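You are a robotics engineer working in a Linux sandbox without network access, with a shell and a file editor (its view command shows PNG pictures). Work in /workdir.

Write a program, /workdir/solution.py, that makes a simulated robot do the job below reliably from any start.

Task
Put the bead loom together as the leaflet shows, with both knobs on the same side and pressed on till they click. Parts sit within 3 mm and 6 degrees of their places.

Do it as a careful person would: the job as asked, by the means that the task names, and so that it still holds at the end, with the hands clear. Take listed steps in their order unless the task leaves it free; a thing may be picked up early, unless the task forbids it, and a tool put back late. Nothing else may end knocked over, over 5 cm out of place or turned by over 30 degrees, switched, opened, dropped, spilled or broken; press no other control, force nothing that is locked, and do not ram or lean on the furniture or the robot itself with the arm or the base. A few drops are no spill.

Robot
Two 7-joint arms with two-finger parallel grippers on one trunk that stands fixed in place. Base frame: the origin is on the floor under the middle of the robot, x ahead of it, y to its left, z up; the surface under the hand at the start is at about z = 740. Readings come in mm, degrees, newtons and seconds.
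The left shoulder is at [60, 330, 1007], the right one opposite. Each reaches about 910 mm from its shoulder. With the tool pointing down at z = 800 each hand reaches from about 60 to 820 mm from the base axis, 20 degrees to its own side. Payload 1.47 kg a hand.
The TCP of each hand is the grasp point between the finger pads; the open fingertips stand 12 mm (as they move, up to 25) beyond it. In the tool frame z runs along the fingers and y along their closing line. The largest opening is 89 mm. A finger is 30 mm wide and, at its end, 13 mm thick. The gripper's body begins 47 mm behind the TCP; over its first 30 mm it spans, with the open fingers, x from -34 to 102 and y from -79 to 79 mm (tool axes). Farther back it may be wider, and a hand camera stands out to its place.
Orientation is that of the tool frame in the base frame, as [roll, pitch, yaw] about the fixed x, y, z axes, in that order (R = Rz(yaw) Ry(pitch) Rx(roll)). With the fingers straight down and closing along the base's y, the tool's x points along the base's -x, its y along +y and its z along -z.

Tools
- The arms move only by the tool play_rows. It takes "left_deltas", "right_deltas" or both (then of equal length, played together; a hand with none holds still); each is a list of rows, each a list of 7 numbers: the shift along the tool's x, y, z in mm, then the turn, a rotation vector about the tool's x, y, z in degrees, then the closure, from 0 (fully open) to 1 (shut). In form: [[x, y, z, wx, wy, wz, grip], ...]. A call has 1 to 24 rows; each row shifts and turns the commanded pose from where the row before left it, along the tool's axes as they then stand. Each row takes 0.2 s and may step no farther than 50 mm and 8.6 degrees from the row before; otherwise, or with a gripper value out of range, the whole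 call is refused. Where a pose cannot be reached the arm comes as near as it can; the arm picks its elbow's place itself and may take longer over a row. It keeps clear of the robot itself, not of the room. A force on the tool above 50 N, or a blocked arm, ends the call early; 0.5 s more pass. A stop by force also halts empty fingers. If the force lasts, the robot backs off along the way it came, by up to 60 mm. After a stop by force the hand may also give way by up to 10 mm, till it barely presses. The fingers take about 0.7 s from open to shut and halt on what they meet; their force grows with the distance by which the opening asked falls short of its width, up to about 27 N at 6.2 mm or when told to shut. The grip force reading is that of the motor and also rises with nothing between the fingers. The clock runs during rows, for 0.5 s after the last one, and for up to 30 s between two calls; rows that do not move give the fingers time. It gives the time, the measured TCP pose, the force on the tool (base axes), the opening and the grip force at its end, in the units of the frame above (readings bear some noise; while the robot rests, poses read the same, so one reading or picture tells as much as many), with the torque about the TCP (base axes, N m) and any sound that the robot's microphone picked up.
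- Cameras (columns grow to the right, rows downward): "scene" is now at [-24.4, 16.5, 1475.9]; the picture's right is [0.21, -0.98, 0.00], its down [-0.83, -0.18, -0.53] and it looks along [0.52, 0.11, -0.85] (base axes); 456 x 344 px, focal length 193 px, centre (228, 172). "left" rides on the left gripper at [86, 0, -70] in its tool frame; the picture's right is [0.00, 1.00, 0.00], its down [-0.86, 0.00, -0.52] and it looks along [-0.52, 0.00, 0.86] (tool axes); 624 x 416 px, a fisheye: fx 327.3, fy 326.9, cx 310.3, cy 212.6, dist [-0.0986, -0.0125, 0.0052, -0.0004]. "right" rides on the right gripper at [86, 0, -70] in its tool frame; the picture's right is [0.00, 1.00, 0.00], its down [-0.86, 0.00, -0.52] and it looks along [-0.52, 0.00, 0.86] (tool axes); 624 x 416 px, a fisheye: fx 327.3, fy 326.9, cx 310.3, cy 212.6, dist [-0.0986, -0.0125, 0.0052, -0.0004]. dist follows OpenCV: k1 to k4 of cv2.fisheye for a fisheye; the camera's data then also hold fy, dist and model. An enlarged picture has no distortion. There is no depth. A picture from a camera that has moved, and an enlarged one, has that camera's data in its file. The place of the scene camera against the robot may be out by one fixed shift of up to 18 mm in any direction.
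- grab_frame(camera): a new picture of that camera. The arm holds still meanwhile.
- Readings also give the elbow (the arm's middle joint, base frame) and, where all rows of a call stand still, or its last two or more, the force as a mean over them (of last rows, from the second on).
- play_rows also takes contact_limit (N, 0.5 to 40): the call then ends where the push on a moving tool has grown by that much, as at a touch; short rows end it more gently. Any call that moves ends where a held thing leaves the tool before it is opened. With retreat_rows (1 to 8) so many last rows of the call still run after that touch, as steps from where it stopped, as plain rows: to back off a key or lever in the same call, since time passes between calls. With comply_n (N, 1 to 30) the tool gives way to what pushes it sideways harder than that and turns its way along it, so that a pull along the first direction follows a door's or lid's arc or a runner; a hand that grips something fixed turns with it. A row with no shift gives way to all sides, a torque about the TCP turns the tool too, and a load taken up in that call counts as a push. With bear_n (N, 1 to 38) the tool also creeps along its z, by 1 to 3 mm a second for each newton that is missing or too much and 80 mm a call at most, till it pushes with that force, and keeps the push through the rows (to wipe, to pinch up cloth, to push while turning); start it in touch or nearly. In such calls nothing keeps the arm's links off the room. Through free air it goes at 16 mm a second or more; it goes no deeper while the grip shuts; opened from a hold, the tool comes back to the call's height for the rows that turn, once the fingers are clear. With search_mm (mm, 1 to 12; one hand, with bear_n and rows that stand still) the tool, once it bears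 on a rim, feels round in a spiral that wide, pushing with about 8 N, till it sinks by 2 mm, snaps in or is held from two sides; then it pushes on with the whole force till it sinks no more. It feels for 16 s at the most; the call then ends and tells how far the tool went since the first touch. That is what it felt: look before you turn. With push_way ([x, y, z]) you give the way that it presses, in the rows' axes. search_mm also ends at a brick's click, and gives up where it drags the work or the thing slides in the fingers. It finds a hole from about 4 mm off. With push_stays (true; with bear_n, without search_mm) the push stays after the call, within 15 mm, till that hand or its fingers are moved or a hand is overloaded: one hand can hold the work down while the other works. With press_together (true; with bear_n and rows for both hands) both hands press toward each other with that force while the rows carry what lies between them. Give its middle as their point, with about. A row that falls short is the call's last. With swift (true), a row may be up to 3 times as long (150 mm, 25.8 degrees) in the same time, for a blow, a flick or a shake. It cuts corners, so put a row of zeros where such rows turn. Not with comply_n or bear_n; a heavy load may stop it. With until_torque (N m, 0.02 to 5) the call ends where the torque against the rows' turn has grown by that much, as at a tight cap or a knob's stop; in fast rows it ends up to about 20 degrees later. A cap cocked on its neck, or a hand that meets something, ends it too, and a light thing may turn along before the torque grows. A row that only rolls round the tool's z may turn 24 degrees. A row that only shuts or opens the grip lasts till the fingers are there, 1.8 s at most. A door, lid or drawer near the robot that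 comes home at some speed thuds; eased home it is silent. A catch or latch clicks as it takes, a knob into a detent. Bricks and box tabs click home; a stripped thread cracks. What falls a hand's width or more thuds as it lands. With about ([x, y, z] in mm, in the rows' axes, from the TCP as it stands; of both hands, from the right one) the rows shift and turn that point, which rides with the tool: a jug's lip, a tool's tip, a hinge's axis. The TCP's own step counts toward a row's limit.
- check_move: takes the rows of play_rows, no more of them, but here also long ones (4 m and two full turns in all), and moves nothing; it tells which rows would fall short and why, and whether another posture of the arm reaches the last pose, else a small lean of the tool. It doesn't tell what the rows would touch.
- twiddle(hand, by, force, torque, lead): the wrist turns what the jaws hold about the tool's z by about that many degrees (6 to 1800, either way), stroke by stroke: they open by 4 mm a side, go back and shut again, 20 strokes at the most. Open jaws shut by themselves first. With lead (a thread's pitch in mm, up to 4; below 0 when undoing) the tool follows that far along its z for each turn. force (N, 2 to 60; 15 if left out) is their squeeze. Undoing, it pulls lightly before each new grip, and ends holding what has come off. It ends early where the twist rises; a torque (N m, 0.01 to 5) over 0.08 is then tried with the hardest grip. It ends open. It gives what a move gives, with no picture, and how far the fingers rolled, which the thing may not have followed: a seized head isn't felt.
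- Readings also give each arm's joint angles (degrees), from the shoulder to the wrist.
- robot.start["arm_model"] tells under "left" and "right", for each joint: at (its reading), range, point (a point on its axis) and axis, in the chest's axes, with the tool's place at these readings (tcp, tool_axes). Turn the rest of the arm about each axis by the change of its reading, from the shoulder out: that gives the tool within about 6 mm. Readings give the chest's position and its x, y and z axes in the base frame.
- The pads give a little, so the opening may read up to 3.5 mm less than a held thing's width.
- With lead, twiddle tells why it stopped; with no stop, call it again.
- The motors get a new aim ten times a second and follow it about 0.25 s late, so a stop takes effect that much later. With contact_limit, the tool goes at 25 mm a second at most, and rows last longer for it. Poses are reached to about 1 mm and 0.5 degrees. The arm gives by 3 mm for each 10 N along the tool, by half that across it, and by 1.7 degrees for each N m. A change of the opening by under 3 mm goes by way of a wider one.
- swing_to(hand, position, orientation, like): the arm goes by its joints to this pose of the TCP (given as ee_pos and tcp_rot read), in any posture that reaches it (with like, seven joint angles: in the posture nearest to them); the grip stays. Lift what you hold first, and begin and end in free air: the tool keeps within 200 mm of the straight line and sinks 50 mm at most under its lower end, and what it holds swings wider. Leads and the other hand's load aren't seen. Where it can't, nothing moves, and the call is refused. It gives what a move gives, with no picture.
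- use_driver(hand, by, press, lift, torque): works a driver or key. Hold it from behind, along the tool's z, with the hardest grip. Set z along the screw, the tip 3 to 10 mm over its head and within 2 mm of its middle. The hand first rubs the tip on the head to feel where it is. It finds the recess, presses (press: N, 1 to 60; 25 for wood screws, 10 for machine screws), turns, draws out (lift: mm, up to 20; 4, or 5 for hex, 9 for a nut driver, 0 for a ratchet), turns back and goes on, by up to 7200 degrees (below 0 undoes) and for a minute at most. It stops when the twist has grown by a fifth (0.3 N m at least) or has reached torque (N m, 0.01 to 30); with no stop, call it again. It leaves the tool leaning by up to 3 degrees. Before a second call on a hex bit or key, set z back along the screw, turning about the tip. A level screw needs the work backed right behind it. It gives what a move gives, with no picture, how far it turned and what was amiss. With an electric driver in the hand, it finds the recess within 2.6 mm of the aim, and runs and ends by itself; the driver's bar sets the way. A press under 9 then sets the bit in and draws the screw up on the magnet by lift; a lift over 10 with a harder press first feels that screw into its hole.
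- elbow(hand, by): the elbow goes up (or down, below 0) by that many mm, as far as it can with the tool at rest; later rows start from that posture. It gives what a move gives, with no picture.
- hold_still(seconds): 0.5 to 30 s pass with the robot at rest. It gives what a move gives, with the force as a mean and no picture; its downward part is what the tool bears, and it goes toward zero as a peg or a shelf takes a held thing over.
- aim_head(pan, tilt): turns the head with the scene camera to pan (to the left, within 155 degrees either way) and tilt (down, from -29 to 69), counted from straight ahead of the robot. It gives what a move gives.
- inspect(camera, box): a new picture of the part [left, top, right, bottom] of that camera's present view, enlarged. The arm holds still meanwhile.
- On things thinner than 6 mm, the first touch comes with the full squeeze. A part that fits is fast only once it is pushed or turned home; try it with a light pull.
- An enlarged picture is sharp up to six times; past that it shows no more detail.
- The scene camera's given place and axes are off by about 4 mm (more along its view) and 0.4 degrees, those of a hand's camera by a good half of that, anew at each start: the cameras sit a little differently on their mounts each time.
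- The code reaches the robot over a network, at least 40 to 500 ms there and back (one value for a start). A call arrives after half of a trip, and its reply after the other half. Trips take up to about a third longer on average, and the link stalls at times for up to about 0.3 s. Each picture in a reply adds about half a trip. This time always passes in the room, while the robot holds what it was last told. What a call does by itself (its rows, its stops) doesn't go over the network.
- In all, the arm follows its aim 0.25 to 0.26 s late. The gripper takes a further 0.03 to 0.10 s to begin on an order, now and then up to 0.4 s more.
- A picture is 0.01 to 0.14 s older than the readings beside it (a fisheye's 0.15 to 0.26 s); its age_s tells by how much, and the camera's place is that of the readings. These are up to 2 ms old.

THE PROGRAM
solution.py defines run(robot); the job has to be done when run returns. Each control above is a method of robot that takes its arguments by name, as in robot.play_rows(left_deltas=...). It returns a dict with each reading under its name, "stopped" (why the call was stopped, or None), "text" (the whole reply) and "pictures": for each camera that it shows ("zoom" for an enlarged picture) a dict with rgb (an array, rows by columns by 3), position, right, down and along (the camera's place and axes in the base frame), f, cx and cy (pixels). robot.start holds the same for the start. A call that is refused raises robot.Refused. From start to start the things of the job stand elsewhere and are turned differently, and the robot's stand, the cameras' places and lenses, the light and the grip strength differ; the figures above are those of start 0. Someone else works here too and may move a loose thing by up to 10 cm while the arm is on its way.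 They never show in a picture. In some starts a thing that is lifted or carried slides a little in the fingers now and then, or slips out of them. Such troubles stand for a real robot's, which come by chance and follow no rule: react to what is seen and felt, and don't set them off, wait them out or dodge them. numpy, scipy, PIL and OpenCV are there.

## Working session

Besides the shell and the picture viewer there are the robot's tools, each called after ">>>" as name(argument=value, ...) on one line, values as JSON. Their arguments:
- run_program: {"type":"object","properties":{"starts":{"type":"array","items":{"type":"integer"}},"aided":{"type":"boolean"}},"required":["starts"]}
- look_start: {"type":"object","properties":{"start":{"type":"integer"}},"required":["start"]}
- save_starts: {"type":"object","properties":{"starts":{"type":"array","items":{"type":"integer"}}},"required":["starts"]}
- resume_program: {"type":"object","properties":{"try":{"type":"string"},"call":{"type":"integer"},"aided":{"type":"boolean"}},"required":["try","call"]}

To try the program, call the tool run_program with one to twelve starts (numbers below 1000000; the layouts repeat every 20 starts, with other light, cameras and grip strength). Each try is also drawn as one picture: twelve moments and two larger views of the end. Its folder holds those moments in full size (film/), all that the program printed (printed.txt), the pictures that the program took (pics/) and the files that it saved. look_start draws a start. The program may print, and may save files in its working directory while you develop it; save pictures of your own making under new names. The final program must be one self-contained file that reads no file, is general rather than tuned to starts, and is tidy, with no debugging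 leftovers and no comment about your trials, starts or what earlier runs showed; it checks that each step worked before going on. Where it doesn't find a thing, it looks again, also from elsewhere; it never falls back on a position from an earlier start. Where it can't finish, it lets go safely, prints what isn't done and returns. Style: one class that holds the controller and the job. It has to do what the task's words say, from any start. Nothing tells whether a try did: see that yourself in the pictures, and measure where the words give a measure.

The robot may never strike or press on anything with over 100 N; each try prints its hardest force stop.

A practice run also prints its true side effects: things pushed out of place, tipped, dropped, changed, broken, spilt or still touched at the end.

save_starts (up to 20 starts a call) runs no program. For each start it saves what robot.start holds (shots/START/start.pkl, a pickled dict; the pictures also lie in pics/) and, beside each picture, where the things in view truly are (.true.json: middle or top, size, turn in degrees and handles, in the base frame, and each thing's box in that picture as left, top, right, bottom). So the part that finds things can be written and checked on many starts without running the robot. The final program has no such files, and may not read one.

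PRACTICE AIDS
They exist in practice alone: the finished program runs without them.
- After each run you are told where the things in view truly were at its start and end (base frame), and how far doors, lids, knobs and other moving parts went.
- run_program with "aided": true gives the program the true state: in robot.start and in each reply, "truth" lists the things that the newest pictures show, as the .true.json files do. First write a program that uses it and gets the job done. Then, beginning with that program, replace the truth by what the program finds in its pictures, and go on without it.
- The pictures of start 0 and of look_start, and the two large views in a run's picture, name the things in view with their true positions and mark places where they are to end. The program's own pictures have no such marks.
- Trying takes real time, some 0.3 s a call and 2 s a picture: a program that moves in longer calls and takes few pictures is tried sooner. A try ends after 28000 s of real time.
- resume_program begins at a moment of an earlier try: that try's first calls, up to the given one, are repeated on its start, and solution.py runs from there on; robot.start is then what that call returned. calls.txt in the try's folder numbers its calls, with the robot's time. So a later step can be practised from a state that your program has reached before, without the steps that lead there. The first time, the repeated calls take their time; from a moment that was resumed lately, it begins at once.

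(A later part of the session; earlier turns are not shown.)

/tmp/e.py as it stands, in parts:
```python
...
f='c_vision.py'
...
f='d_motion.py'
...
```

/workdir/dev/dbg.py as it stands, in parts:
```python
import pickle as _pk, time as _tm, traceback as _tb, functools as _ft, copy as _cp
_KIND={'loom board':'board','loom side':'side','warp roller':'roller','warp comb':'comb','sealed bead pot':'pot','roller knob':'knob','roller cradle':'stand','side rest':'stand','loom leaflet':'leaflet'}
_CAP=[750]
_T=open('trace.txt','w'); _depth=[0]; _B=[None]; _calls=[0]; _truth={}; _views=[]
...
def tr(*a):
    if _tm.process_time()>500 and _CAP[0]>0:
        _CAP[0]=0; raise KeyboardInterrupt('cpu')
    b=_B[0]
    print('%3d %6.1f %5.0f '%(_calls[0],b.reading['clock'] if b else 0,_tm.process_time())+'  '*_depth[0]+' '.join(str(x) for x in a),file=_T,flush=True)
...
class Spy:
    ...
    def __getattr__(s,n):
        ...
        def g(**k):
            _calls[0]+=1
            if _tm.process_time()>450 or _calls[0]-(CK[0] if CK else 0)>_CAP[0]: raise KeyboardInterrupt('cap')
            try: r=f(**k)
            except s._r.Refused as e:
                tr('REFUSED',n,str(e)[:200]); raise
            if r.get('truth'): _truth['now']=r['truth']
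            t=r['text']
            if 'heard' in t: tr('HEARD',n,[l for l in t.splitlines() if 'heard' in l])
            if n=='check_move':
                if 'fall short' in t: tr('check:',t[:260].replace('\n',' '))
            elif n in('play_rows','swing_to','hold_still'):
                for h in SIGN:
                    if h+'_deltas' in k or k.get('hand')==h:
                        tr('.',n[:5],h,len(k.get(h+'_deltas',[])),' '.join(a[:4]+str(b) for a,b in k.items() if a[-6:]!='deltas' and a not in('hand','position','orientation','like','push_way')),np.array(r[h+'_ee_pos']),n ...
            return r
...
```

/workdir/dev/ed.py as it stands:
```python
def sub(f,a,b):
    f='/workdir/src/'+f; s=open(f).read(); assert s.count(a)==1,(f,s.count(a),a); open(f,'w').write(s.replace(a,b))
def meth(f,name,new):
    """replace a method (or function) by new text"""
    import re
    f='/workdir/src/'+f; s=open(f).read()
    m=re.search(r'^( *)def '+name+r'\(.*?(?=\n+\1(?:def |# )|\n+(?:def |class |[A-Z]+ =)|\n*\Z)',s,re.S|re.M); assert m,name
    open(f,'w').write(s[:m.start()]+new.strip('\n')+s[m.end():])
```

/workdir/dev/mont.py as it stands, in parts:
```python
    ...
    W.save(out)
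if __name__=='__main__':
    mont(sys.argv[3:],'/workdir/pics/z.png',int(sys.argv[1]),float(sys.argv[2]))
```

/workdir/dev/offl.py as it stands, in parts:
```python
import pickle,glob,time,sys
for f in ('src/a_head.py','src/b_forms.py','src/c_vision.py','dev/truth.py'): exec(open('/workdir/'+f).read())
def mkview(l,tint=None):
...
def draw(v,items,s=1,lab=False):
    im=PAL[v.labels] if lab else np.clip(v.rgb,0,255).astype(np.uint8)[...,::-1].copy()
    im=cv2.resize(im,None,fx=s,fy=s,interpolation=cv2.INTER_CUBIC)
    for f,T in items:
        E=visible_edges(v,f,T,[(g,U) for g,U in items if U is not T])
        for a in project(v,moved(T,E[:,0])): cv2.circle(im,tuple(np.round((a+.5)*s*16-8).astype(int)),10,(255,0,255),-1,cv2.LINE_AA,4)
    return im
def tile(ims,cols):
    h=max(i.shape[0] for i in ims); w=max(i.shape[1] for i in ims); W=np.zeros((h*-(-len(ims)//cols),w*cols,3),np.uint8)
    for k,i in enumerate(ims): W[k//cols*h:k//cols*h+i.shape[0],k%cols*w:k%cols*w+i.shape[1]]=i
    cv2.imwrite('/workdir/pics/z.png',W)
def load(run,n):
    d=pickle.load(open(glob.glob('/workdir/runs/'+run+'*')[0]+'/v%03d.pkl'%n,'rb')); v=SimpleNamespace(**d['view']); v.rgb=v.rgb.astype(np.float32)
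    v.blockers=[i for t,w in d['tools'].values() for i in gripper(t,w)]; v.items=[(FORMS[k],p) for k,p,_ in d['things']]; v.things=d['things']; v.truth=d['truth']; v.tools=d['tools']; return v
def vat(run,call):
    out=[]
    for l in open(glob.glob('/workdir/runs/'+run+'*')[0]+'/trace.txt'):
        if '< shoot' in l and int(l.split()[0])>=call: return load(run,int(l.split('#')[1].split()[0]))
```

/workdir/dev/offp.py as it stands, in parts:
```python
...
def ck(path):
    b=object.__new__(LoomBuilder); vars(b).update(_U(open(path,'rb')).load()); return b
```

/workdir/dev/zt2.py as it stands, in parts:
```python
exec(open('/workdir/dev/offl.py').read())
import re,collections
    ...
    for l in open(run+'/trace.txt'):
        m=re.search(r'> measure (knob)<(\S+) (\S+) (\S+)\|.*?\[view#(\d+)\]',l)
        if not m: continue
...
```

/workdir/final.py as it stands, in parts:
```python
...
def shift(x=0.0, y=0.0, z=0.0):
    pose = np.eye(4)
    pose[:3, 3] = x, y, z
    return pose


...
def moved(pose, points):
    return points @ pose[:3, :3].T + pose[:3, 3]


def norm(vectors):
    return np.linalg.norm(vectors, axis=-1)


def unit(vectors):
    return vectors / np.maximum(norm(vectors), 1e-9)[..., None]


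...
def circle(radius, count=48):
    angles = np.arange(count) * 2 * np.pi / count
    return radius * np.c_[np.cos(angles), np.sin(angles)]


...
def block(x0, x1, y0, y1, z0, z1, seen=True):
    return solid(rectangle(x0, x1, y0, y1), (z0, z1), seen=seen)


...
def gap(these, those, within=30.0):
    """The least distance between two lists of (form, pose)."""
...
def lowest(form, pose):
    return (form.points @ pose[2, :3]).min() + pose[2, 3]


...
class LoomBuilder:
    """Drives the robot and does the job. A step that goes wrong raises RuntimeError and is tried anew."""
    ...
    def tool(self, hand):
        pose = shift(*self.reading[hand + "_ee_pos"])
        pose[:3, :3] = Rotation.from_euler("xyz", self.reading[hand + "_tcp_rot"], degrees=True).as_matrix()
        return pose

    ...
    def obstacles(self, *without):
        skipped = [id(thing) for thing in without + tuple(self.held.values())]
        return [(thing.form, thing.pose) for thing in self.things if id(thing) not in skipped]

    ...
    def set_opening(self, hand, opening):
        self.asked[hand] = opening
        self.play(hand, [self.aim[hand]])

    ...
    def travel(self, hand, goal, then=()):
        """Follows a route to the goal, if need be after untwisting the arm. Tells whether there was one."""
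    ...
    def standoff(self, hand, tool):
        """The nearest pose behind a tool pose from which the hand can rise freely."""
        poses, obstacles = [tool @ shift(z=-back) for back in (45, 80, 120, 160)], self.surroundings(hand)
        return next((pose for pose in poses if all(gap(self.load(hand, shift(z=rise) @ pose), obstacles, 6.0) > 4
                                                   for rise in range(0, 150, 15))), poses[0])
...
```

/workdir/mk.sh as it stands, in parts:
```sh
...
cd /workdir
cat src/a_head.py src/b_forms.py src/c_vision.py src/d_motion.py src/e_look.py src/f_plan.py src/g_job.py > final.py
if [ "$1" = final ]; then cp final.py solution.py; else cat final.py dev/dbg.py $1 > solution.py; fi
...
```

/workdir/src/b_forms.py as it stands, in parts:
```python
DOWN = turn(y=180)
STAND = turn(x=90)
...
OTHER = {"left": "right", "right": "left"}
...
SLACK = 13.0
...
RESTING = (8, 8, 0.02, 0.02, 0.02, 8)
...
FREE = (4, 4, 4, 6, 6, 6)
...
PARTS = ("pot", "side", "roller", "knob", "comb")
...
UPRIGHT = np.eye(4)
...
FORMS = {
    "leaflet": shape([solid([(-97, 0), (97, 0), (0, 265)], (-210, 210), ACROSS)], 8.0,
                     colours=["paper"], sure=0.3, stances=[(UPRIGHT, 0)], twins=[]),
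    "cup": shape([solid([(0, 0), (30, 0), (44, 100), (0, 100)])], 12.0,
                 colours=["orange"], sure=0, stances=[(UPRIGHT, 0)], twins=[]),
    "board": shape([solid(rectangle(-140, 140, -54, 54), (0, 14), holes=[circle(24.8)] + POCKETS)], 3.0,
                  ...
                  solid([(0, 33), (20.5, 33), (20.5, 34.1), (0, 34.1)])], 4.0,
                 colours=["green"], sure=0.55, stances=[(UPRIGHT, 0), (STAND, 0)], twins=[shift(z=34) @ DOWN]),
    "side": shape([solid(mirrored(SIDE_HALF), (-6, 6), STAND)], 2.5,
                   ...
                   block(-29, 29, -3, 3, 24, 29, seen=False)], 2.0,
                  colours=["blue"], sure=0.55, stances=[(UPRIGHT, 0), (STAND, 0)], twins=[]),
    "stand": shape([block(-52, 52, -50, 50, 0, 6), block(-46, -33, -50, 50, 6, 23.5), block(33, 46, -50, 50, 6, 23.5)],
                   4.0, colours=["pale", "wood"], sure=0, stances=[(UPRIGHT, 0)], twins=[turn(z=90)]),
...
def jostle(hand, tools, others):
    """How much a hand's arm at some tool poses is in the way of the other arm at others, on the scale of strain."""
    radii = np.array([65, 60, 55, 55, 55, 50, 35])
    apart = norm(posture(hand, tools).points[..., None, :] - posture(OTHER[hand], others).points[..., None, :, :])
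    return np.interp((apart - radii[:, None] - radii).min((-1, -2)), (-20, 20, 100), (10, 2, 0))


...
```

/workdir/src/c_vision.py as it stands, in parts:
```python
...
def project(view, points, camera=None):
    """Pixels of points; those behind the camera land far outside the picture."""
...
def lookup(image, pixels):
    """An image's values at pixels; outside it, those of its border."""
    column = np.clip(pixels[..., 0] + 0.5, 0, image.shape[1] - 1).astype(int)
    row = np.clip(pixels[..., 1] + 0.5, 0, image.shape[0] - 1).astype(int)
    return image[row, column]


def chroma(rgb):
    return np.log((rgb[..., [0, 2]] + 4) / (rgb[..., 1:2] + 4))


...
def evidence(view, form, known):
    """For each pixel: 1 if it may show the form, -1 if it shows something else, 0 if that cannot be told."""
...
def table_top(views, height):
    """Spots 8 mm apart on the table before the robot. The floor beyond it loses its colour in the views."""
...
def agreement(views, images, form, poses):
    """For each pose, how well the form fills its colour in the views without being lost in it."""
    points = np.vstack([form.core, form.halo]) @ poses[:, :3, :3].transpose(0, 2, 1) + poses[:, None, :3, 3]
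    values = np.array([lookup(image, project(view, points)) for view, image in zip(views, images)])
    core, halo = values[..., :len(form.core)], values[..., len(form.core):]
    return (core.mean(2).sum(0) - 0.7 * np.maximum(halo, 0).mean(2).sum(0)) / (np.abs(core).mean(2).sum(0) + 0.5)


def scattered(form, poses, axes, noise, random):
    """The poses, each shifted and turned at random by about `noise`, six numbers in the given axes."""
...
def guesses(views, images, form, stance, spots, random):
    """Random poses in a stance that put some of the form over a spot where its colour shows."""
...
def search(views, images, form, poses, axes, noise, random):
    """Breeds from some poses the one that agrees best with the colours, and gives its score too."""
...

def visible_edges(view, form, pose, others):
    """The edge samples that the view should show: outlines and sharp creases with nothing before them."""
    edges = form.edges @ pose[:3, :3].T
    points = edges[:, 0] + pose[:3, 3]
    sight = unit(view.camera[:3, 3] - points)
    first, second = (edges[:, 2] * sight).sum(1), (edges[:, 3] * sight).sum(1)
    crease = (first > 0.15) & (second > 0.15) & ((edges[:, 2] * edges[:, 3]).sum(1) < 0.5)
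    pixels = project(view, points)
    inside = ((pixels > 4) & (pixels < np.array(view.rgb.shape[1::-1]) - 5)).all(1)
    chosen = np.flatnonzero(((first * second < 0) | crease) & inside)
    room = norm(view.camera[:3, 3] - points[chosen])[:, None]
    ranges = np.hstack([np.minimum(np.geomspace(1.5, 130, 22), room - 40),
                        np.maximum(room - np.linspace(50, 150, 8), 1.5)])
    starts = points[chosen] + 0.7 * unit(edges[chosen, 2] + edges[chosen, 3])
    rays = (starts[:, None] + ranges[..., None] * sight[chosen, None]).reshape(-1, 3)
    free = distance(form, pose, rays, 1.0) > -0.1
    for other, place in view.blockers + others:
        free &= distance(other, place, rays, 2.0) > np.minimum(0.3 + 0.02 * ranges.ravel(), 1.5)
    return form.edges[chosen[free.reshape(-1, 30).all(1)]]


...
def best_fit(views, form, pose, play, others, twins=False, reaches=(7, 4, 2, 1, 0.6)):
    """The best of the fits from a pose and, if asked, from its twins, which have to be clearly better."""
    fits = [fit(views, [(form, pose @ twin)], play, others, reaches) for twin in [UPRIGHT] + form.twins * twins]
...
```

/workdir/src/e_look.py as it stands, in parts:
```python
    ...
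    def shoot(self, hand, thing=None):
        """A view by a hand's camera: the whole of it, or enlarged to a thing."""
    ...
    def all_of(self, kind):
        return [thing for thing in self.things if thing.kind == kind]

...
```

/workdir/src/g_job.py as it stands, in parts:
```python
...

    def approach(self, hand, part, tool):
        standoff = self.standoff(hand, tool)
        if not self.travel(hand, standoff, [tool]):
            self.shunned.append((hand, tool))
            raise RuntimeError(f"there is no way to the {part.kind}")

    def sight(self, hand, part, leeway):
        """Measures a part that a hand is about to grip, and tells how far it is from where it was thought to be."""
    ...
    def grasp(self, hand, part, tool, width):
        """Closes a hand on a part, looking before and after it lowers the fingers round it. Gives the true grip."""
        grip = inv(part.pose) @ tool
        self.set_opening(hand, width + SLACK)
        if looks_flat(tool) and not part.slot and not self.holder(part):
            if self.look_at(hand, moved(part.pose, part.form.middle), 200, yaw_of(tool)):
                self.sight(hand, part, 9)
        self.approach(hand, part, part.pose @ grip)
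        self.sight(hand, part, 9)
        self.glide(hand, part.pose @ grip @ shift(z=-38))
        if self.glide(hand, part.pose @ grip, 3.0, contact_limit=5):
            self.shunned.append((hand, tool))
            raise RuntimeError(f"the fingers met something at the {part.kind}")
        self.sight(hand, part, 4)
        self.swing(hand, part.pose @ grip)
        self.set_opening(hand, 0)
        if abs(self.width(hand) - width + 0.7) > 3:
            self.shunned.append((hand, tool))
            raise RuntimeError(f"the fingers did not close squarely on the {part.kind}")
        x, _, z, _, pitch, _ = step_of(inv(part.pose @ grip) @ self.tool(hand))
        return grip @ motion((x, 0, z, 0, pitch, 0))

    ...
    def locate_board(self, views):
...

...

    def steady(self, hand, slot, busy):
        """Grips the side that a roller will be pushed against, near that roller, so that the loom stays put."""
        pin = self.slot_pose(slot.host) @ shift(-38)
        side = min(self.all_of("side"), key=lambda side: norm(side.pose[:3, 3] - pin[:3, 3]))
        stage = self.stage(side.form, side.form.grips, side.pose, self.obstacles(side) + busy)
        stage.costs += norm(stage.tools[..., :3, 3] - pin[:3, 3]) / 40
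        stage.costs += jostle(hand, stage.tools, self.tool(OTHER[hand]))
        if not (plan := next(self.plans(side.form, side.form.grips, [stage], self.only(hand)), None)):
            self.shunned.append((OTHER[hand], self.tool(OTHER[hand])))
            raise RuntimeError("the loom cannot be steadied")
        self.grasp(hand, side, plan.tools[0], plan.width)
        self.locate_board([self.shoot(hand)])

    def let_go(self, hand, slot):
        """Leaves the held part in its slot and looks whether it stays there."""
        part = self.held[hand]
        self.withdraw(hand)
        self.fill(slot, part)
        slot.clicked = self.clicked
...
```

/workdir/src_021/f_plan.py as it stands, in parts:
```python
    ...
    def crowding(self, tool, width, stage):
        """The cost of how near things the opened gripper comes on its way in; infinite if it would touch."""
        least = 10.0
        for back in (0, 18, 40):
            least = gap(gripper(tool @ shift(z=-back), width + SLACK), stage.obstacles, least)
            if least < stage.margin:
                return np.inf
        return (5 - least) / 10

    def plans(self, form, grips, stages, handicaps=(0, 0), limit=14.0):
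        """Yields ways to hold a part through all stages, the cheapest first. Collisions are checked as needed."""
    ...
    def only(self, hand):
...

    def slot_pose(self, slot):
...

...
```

```bash
cd /workdir; python - <<'E'
exec(open('/workdir/dev/ed.py').read())
sub('b_forms.py','''block(-52, 52, -50, 50, 0, 6), block(-46, -33, -50, 50, 6, 23.5), block(33, 46, -50, 50, 6, 23.5)''','''block(-55, 55, -53, 53, 0, 6), block(-49, -33, -53, 53, 6, 24), block(33, 49, -53, 53, 6, 24)''')
sub('f_plan.py','for back in (0, 18, 40):','for back in (0, 20, 42, 10, 31):')
sub('c_vision.py','''def visible_edges(''','''def lid_first(views, pose):
    """A pot's pose, turned end for end if need be, so that its lid is where the beads show, or else out of sight."""
    lid = np.c_[circle(15), np.full(48, 34)]

    def speckle(end):
        return sum((chroma(lookup(view.rgb, project(view, moved(end, lid)))).std(0).sum() - 0.25)
                   * max(unit(view.camera[:3, 3] - end[:3, 3]) @ end[:3, 2] - 0.2, 0) for view in views)

    return max((pose, pose @ shift(z=34) @ DOWN), key=speckle)


def visible_edges(''')
sub('b_forms.py','stances=[(UPRIGHT, 0), (STAND, 0)], twins=[shift(z=34) @ DOWN]),','stances=[(UPRIGHT, 0), (STAND, 0)], twins=[]),')
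meth('e_look.py','find','''
    def sketch(self, form, views, images, spots, stance, height, play):
        """A rough pose, found by colour alone, of a thing in about a stance at about a height; or None."""
        lying = shift(z=self.table + height - lowest(form, stance)) @ stance
        poses = guesses(views, images, form, lying, spots, self.random)
        if not len(poses):
            return None
        noise, wild = np.array((3 + form.radius / 8,) * 2 + (0, 0, 0, 14)), np.array([4, 4, 6, 12, 12, 8])
        pose, score = search(views, images, form, poses, np.eye(3), noise, self.random)
        for reach in (2.5, 0.7) * (play is FREE):
            poses = scattered(form, np.tile(pose, (800, 1, 1)), np.eye(3), reach * wild, self.random)
            pose, score = search(views, images, form, np.vstack([poses, [pose]]), np.eye(3), wild, self.random)
        return pose if score > 0.2 else None

    def appraise(self, kind, views, images, known, pose, play, askew):
        """Fits a rough pose to the edges and rates it. One that floats or is sunk in something rates low."""
        form = FORMS[kind]
        for _ in range(3 if play is FREE else 1):
            pose = lid_first(views, pose) if kind == "pot" and askew else pose
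            one = best_fit(views, form, pose, play, known, askew or kind == "roller", (5, 3, 1.5, 1))
            pose = one.pose
        height = lowest(form, pose) - self.table
        floats = height > 3 and gap([(form, pose)], known) > 4
        sunk = min(height, gap([(form, pose)], [item for item in known if item[0] is not FORMS["stand"]])) < -4
        one.merit = (agreement(views, images, form, pose[None])[0] + one.share - 0.08 * (play is FREE)
                     - 0.3 * (askew and (floats or sunk)))
        return one

    def find(self, kind, views, spots, askew=False):
        """The likeliest fit in the views of a thing of a kind that is not yet known, or None.

        A thing that may have fallen is also looked for in other stances, on the board, and leaning on something.
        """
        form = FORMS[kind]
        known = [(other.form, other.pose) for other in self.things if not (kind == "board" and other.slot)]
        hiding = [item for item in known if kind != "roller" or item[0] is not FORMS["stand"]]
        images = [evidence(view, form, hiding) for view in views]
        trials = [(*form.stances[0], RESTING)]
        if askew:
            trials += [(*form.stances[1], RESTING)] + [(stance, 14, RESTING) for stance, _ in form.stances]
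            trials += [(stance, height, FREE) for stance, _ in form.stances for height in (4, 14, 30, 55)]
        found = []
        for stance, height, play in trials:
            for _ in range(3 if play is RESTING else 1):
                if (pose := self.sketch(form, views, images, spots, stance, height, play)) is not None:
                    found.append(self.appraise(kind, views, images, known, pose, play, askew))
                    if found[-1].share > 0.6:
                        break
        found.sort(key=lambda one: -one.merit)
        found += [self.appraise(kind, views, images, known, one.pose, FREE, askew) for one in found[:3] * askew]
        return max(found, key=lambda one: one.merit, default=None)
''')
meth('g_job.py','steady','''
    def steady(self, hand, slot, busy):
        """Grips the side that a roller will be pushed against, near that roller, so that the loom stays put."""
        pin = self.slot_pose(slot.host) @ shift(-38)
        side = min(self.all_of("side"), key=lambda side: norm(side.pose[:3, 3] - pin[:3, 3]))
        for _ in range(5):
            stage = self.stage(side.form, side.form.grips, side.pose, self.obstacles(side) + busy)
            stage.costs += norm(stage.tools[..., :3, 3] - pin[:3, 3]) / 40
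            stage.costs += jostle(hand, stage.tools, self.tool(OTHER[hand]))
            if not (plan := next(self.plans(side.form, side.form.grips, [stage], self.only(hand)), None)):
                break
            self.set_opening(hand, plan.width + SLACK)
            if self.approach(hand, plan.tools[0]):
                self.grasp(hand, side, plan.tools[0], plan.width)
                return self.locate_board([self.shoot(hand)])
        self.shunned.append((OTHER[hand], self.tool(OTHER[hand])))
        raise RuntimeError("the loom cannot be steadied")
''')
meth('g_job.py','approach','''
    def approach(self, hand, tool):
        """Brings a hand up behind a tool pose, and tells whether there was a way."""
        if not (arrived := self.travel(hand, self.standoff(hand, tool), [tool])):
            self.shunned.append((hand, tool))
        return arrived
''')
sub('g_job.py','''        self.approach(hand, part, part.pose @ grip)
''','''        if not self.approach(hand, part.pose @ grip):
            raise RuntimeError(f"there is no way to the {part.kind}")
''')
E
cat > dev/x_drop.py <<'E'
_CAP[0]=1500; _LIM[0]=1500
_pl=LoomBuilder.play; _dropped=[]; _rg=[None]
def _play(self,hand,poses,**o):
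    import inspect as _i
    part=self.held[hand]
    if _rg[0] is None: _rg[0]=np.random.default_rng(int(abs(self.board.pose[:2,3].sum())*10) if self.board else 0) if self.board else None
    fs=[f.function for f in _i.stack()[:12]]
    if part and len(poses)>6 and 'follow_route' in fs and 'carry' in fs and 'park' not in fs and 'place' in fs and _dropped.count(part.kind)<1 and part.kind in DROP and (part.kind in('pot',) or _rg[0].random()<0.6 or sum(bool(t.slot) for t in self.all_of(part.kind))):
        _dropped.append(part.kind); k=max(3,int(len(poses)*_rg[0].uniform(0.3,1)))
        _pl(self,hand,poses[:k-2]); self.asked[hand]=part.width+7
        _pl(self,hand,poses[k-2:k+2]); self.asked[hand]=0; _pl(self,hand,[self.aim[hand]])
        tr('DROPPED',part.kind); print('dropped',part.kind,_calls[0]); raise RuntimeError('staged drop')
    return _pl(self,hand,poses,**o)
LoomBuilder.play=_play
DROP=PARTS
E
sed -i 's/^_CAP=\[750\]/_CAP=[900]; _LIM=[600]/; s/_tm.process_time()>500 and/_tm.process_time()>_LIM[0]+50 and/; s/_tm.process_time()>450 or/_tm.process_time()>_LIM[0] or/' dev/dbg.py
cat > dev/ft.py <<'E'
# ft.py [RUNGLOB] : re-run the askew finds of some runs offline
exec(open('/workdir/dev/offp.py').read()); exec(open('/workdir/dev/offl.py').read().split('\n',2)[2])
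import re
np.set_printoptions(precision=1,suppress=True,linewidth=200)
K={'loom board':'board','loom side':'side','warp roller':'roller','warp comb':'comb','sealed bead pot':'pot','roller knob':'knob'}
def cases(pat,lo=0,hi=9999):
    for run in sorted(glob.glob('/workdir/runs/'+pat+'*')):
        name=run.split('/')[-1]; L=open(run+'/trace.txt').read().splitlines(); ex=None
        for l in L:
            if '> examine' in l: ex=[float(x) for x in re.search(r'<(\S+) (\S+) (\S+)\|',l).groups()]
            m=re.search(r'> find (\w+) \[(.*?)\] arr\((\d+), 2\) True',l)
            if m and lo<=int(l.split()[0])<=hi and '..' not in m[2]:
                yield name,int(l.split()[0]),m[1],[int(x) for x in re.findall(r'#(\d+)',m[2])],ex if int(m[3])<3000 else None
def setup(name,kind,nums,ex):
    b=ck(sorted(glob.glob('/workdir/runs/'+name+'/ck*'))[0]); vs=[load(name,n) for n in nums]; T=vs[-1].things[:-1] if ex else vs[-1].things
    b.things=[SimpleNamespace(kind=k,form=FORMS[k],pose=p,slot=s) for k,p,s in T]
    if not ex: table_top(vs,b.table)
    spots=b.spots[norm(b.spots-ex[:2])<FORMS[kind].radius+40] if ex else b.spots
    return b,vs,spots
def report(kind,f,vs):
    if not f: return 'None'
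    c=moved(f.pose,FORMS[kind].middle); ts=[t for v in vs for t in v.truth or [] if K.get(t['name'])==kind]
    if not ts: return 'no truth'
    t=min(ts,key=lambda t:norm(np.array(t.get('centre') or t.get('middle'))-c)); ax=f.pose[2,0] if kind=='roller' else f.pose[2,2]
    return 'share %.2f merit %.2f err %s at %s tilt %d/%d'%(f.share,f.merit,c-np.array(t.get('centre') or t.get('middle')),c.round(),t['tilt'],np.degrees(np.arccos(np.clip(ax,-1,1))))
if __name__=='__main__' and len(sys.argv)>1:
    ims=[]
    for name,call,kind,nums,ex in cases(sys.argv[1],*map(int,sys.argv[2:4])):
        b,vs,spots=setup(name,kind,nums,ex); t0=time.time(); f=b.find(kind,vs,spots,True)
        print(name,call,kind,'close' if ex else 'rough',report(kind,f,vs),'%.0fs'%(time.time()-t0),flush=True)
        if f and ex: ims+=[draw(v,[(FORMS[kind],f.pose)],0.6) for v in vs]
    if ims: tile(ims[:15],5 if len(ims)>9 else 3)
E
python dev/ft.py 02[34]
```

```text
023_start21 250 knob rough share 0.97 merit 1.64 err [-0.7 -0.2  0.2] at [ 463. -277.  749.] tilt 180/179 15s
023_start21 262 knob close share 0.90 merit 1.54 err [-0.5 -0.2  0.2] at [ 463. -277.  749.] tilt 180/179 13s
023_start23 235 knob rough share 0.98 merit 1.67 err [-0.8  1.   0.9] at [ 397. -284.  750.] tilt 0/0 11s
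023_start23 247 knob close share 0.83 merit 1.41 err [-0.6  0.6 -0. ] at [ 397. -284.  749.] tilt 0/3 12s
023_start25 283 knob rough share 0.98 merit 1.68 err [-0.7  0.6  0.3] at [ 392. -208.  749.] tilt 0/0 12s
023_start25 295 knob close share 0.87 merit 1.45 err [-0.3  0.   1.3] at [ 393. -209.  750.] tilt 0/5 13s
024_start35 86 pot rough share 0.98 merit 1.58 err [0.4 0.2 0. ] at [599. 128. 757.] tilt 0/0 11s
024_start35 98 pot close share 0.68 merit 1.27 err [ 0.2 -0.3  0.1] at [599. 128. 757.] tilt 0/0 13s
024_start38 146 pot rough share 0.88 merit 1.49 err [-0.8  0.8  1. ] at [350.  42. 772.] tilt 0/0 12s
024_start38 160 pot close share 0.79 merit 1.38 err [-0.3  0.5  1. ] at [351.  41. 772.] tilt 0/0 13s
024_start38 172 pot rough share 0.91 merit 1.53 err [-0.6  0.7  1. ] at [350.  42. 772.] tilt 0/0 10s
024_start38 184 pot close share 0.79 merit 1.40 err [-0.3  0.3  1. ] at [351.  41. 772.] tilt 0/0 12s
024_start38 196 pot rough share 0.91 merit 1.54 err [-0.4  0.5  1. ] at [351.  42. 772.] tilt 0/0 13s
024_start38 208 pot close share 0.78 merit 1.38 err [-0.3  0.5  1. ] at [351.  42. 772.] tilt 0/0 18s
024_start38 220 pot rough share 0.93 merit 1.56 err [-0.4  0.8  1. ] at [351.  42. 772.] tilt 0/0 15s
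024_start38 234 pot close share 0.73 merit 1.25 err [-0.5  0.4  0.9] at [351.  41. 772.] tilt 0/1 19s
024_start38 255 pot rough share 0.91 merit 1.52 err [-0.4  0.7  1. ] at [351.  42. 772.] tilt 0/0 10s
024_start38 267 pot close share 0.77 merit 1.37 err [-0.4  0.5  1. ] at [351.  42. 772.] tilt 0/0 15s
024_start38 279 pot rough share 0.90 merit 1.52 err [-0.5  0.7  1. ] at [351.  42. 772.] tilt 0/0 11s
024_start38 291 pot close share 0.74 merit 1.33 err [-0.2  0.4  1. ] at [351.  41. 772.] tilt 0/0 13s
024_start38 340 pot rough share 0.95 merit 1.55 err [-0.2  0.8  1. ] at [463. 286. 765.] tilt 90/89 11s
024_start38 352 pot close share 0.90 merit 1.48 err [0.3 0.3 1. ] at [463. 285. 765.] tilt 90/89 10s
024_start38 383 pot rough share 0.95 merit 1.57 err [-0.4  0.2  1. ] at [433. 219. 758.] tilt 0/0 11s
024_start38 395 pot close share 0.84 merit 1.44 err [-0.2  0.5  1. ] at [433. 219. 758.] tilt 0/0 10s
```

```bash
cd /workdir && ls && wc -l src/* && cat mk.sh && cat dev/x_drop.py && cat dev/dbg.py
```

```text
dev
final.py
mk.sh
pics
runs
shots
solution.py
src
src_021
start0
truth_all.txt
  191 src/a_head.py
  190 src/b_forms.py
  261 src/c_vision.py
  181 src/d_motion.py
  258 src/e_look.py
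  171 src/f_plan.py
  423 src/g_job.py
 1675 total
#!/bin/bash
# mk.sh final | mk.sh [extra.py] [RUN CALL]
cd /workdir
cat src/a_head.py src/b_forms.py src/c_vision.py src/d_motion.py src/e_look.py src/f_plan.py src/g_job.py > final.py
if [ "$1" = final ]; then cp final.py solution.py; else cat final.py dev/dbg.py $1 > solution.py; fi
if [ -n "$2" ]; then echo "CK=($3,'$(base64 -w0 $(ls -d runs/$2*|head -1)/ck$(printf %03d $3).pkl)')" >> solution.py; fi
python -c "import ast;ast.parse(open('/workdir/solution.py').read())"; wc -l final.py
_CAP[0]=1500; _LIM[0]=1500
_pl=LoomBuilder.play; _dropped=[]; _rg=[None]
def _play(self,hand,poses,**o):
    import inspect as _i
    part=self.held[hand]
    if _rg[0] is None: _rg[0]=np.random.default_rng(int(abs(self.board.pose[:2,3].sum())*10) if self.board else 0) if self.board else None
    fs=[f.function for f in _i.stack()[:12]]
    if part and len(poses)>6 and 'follow_route' in fs and 'carry' in fs and 'park' not in fs and 'place' in fs and _dropped.count(part.kind)<1 and part.kind in DROP and (part.kind in('pot',) or _rg[0].random()<0.6 or sum(bool(t.slot) for t in self.all_of(part.kind))):
        _dropped.append(part.kind); k=max(3,int(len(poses)*_rg[0].uniform(0.3,1)))
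        _pl(self,hand,poses[:k-2]); self.asked[hand]=part.width+7
        _pl(self,hand,poses[k-2:k+2]); self.asked[hand]=0; _pl(self,hand,[self.aim[hand]])
        tr('DROPPED',part.kind); print('dropped',part.kind,_calls[0]); raise RuntimeError('staged drop')
    return _pl(self,hand,poses,**o)
LoomBuilder.play=_play
DROP=PARTS

import pickle as _pk, time as _tm, traceback as _tb, functools as _ft, copy as _cp
_KIND={'loom board':'board','loom side':'side','warp roller':'roller','warp comb':'comb','sealed bead pot':'pot','roller knob':'knob','roller cradle':'stand','side rest':'stand','loom leaflet':'leaflet'}
_CAP=[900]; _LIM=[600]
_T=open('trace.txt','w'); _depth=[0]; _B=[None]; _calls=[0]; _truth={}; _views=[]
np.set_printoptions(precision=1,suppress=True,linewidth=200)
def tr(*a):
    if _tm.process_time()>_LIM[0]+50 and _CAP[0]>0:
        _CAP[0]=0; raise KeyboardInterrupt('cpu')
    b=_B[0]
    print('%3d %6.1f %5.0f '%(_calls[0],b.reading['clock'] if b else 0,_tm.process_time())+'  '*_depth[0]+' '.join(str(x) for x in a),file=_T,flush=True)
def fp(p):
    if isinstance(p,np.ndarray) and p.shape==(4,4):
        return '<%.1f %.1f %.1f|%.1f %.1f %.1f>'%(*p[:3,3],*Rotation.from_matrix(p[:3,:3]).as_euler('xyz',degrees=True))
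    if isinstance(p,SimpleNamespace):
        if hasattr(p,'local'): return 'slot:'+p.kind+fp(p.local)
        if hasattr(p,'kind'): return p.kind+fp(p.pose)
        if hasattr(p,'share'): return 'fit(%.2f,%d)'%(p.share,p.count)+fp(p.pose)
        if hasattr(p,'cost'): return 'plan(%s,%.1f,w%d,grip%s,%s)'%(p.hand,p.cost,p.width,fp(p.grip),' '.join(fp(t) for t in p.tools))
        if hasattr(p,'rgb'): return 'view#%d'%getattr(p,'num',-1)
        return 'ns'
    if isinstance(p,(list,tuple)): return '['+','.join(fp(x) for x in p[:4])+('..' if len(p)>4 else '')+']'
    if isinstance(p,(float,np.floating)): return '%.2f'%p
    if isinstance(p,np.ndarray) and p.size>9: return 'arr%s'%(p.shape,)
    return str(p)
def _kn(r):
    T=r.get('truth') or []; o=[]
    for k in T:
        for q in T:
            if k['name']=='roller knob' and q['name']=='warp roller' and k['centre'][2]>780 and norm(np.subtract(k['centre'],q['centre']))<70: o.append('kr%.1f'%norm(np.subtract(k['centre'],q['centre'])))
    return ' '.join(o+[str(t['centre'][:2]) for t in T if o and t['name']=='loom board'])
class Spy:
    def __init__(s,r): s._r=r; s.start=r.start; s.Refused=r.Refused
    def __getattr__(s,n):
        f=getattr(s._r,n)
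        def g(**k):
            _calls[0]+=1
            if _tm.process_time()>_LIM[0] or _calls[0]-(CK[0] if CK else 0)>_CAP[0]: raise KeyboardInterrupt('cap')
            try: r=f(**k)
            except s._r.Refused as e:
                tr('REFUSED',n,str(e)[:200]); raise
            if r.get('truth'): _truth['now']=r['truth']
            t=r['text']
            if 'heard' in t: tr('HEARD',n,[l for l in t.splitlines() if 'heard' in l])
            if n=='check_move':
                if 'fall short' in t: tr('check:',t[:260].replace('\n',' '))
            elif n in('play_rows','swing_to','hold_still'):
                for h in SIGN:
                    if h+'_deltas' in k or k.get('hand')==h:
                        tr('.',n[:5],h,len(k.get(h+'_deltas',[])),' '.join(a[:4]+str(b) for a,b in k.items() if a[-6:]!='deltas' and a not in('hand','position','orientation','like','push_way')),np.array(r[h+'_ee_pos']),np.array(r[h+'_tcp_rot']),'F',np.array(r[h+'_wrist_force']),'w',r[h+'_grip_width'],'q',np.round(r[h+'_joint angles']).astype(int).tolist(),('STOP '+str(r['stopped'])[11:75]) if r['stopped'] else '','T',np.round(np.array(r[h+"_ft_torque"])*100).astype(int).tolist(), _kn(r) if k.get(h+'_deltas') and len(k[h+'_deltas'])==1 else '')
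            return r
        return g
def terr(th):
    c=moved(th.pose,th.form.middle); ts=[t for t in _truth.get('now',[]) if _KIND.get(t['name'])==th.kind]
    if not ts: return ''
    t=min(ts,key=lambda t:norm(np.array(t.get('centre') or t.get('middle'))-c))
    return 'err%s yaw %s/%.1f tilt %s'%(c-np.array(t.get('centre') or t.get('middle')),t['yaw'],bearing(th.pose[:,0]),t['tilt'])
def _wrap(name,quiet=False):
    f=getattr(LoomBuilder,name,None)
    if not f: return
    def g(self,*a,**k):
        if not quiet: tr('>',name,*[fp(x) for x in a],*['%s=%s'%(x,fp(y)) for x,y in k.items()])
        _depth[0]+=1
        try: r=f(self,*a,**k)
        except Exception as e:
            _depth[0]-=1; tr('!',name,e); raise
        _depth[0]-=1
        if name=='shoot':
            r.num=len(_views); _views.append(0)
            _pk.dump(dict(view={x:(np.uint8(np.clip(y,0,255)) if x=='rgb' else y) for x,y in vars(r).items() if x!='blockers'},tools={h:(self.tool(h),self.width(h)) for h in SIGN},things=[(t.kind,t.pose,bool(t.slot)) for t in self.things],truth=_truth.get('now'),call=_calls[0]),open('v%03d.pkl'%r.num,'wb'))
        extra=''
        if name=='measure': extra=fp(a[0])+terr(a[0])
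        if name=='measure_loom': extra=fp(self.board)+terr(self.board)
        if name=='seated': extra=a[0].kind
        if name=='check_hold' and self.held[a[0]]: extra=fp(self.held[a[0]].in_tool)+terr(self.held[a[0]])
        if name=='find' and r: extra=a[0]+terr(SimpleNamespace(kind=a[0],form=FORMS[a[0]],pose=r.pose))
        if name=='calibrate': extra=str([step_of(m).round(2).tolist() for m in self.mount.values()])+' table %.2f'%self.table
        if r is not None or extra: tr('<',name,fp(r),extra)
        return r
    setattr(LoomBuilder,name,g)
for _n in 'side_view travel park look_at measure find survey calibrate withdraw grasp check_hold place insert steady advance recover choose_knob_side pairing hand_over lay_down examine measure_loom put_away press wiggle seek check_loom forget'.split(): _wrap(_n)
for _n in 'shoot direct_plan table_plan hand_plan seated'.split(): _wrap(_n,True)
_fit=fit
def fit(*a,**k):
    r=_fit(*a,**k); tr('fit',fp(r)); return r
import warnings as _w, io as _io, base64 as _b64
_w.simplefilter('ignore')
class _P(_pk.Pickler):
    def persistent_id(s,o):
        if isinstance(o,SimpleNamespace):
            for k,f in FORMS.items():
                if o is f: return k
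class _U(_pk.Unpickler):
    def persistent_load(s,k): return FORMS[k]
_fill=LoomBuilder.advance
def _f(self,slot):
    for v in self.wide.values(): v.rgb=np.zeros(v.rgb.shape[:2]+(0,))
    _P(open('ck%03d.pkl'%_calls[0],'wb')).dump({k:v for k,v in vars(self).items() if k not in('robot','reading')})
    return _fill(self,slot)
LoomBuilder.advance=_f
CK=None; EXP=None
def run(robot):
    if CK:
        b=object.__new__(LoomBuilder); vars(b).update(_U(_io.BytesIO(_b64.b64decode(CK[1]))).load()); b.robot=Spy(robot); b.reading=robot.start; _calls[0]=CK[0]
        if 'left_ee_pos' not in b.reading: b.reading=b.robot.hold_still(seconds=0.5)
    else: b=LoomBuilder(Spy(robot))
    _B[0]=b
    if robot.start.get('truth'): _truth['now']=robot.start['truth']
    try: EXP(b) if EXP else b.assemble() if CK else b.build()
    except BaseException:
        _tb.print_exc(file=_T); print(_tb.format_exc()[-600:])
    print('clock',b.reading['clock'],'cpu',round(_tm.process_time()),'calls',_calls[0])
    _T.flush()
```

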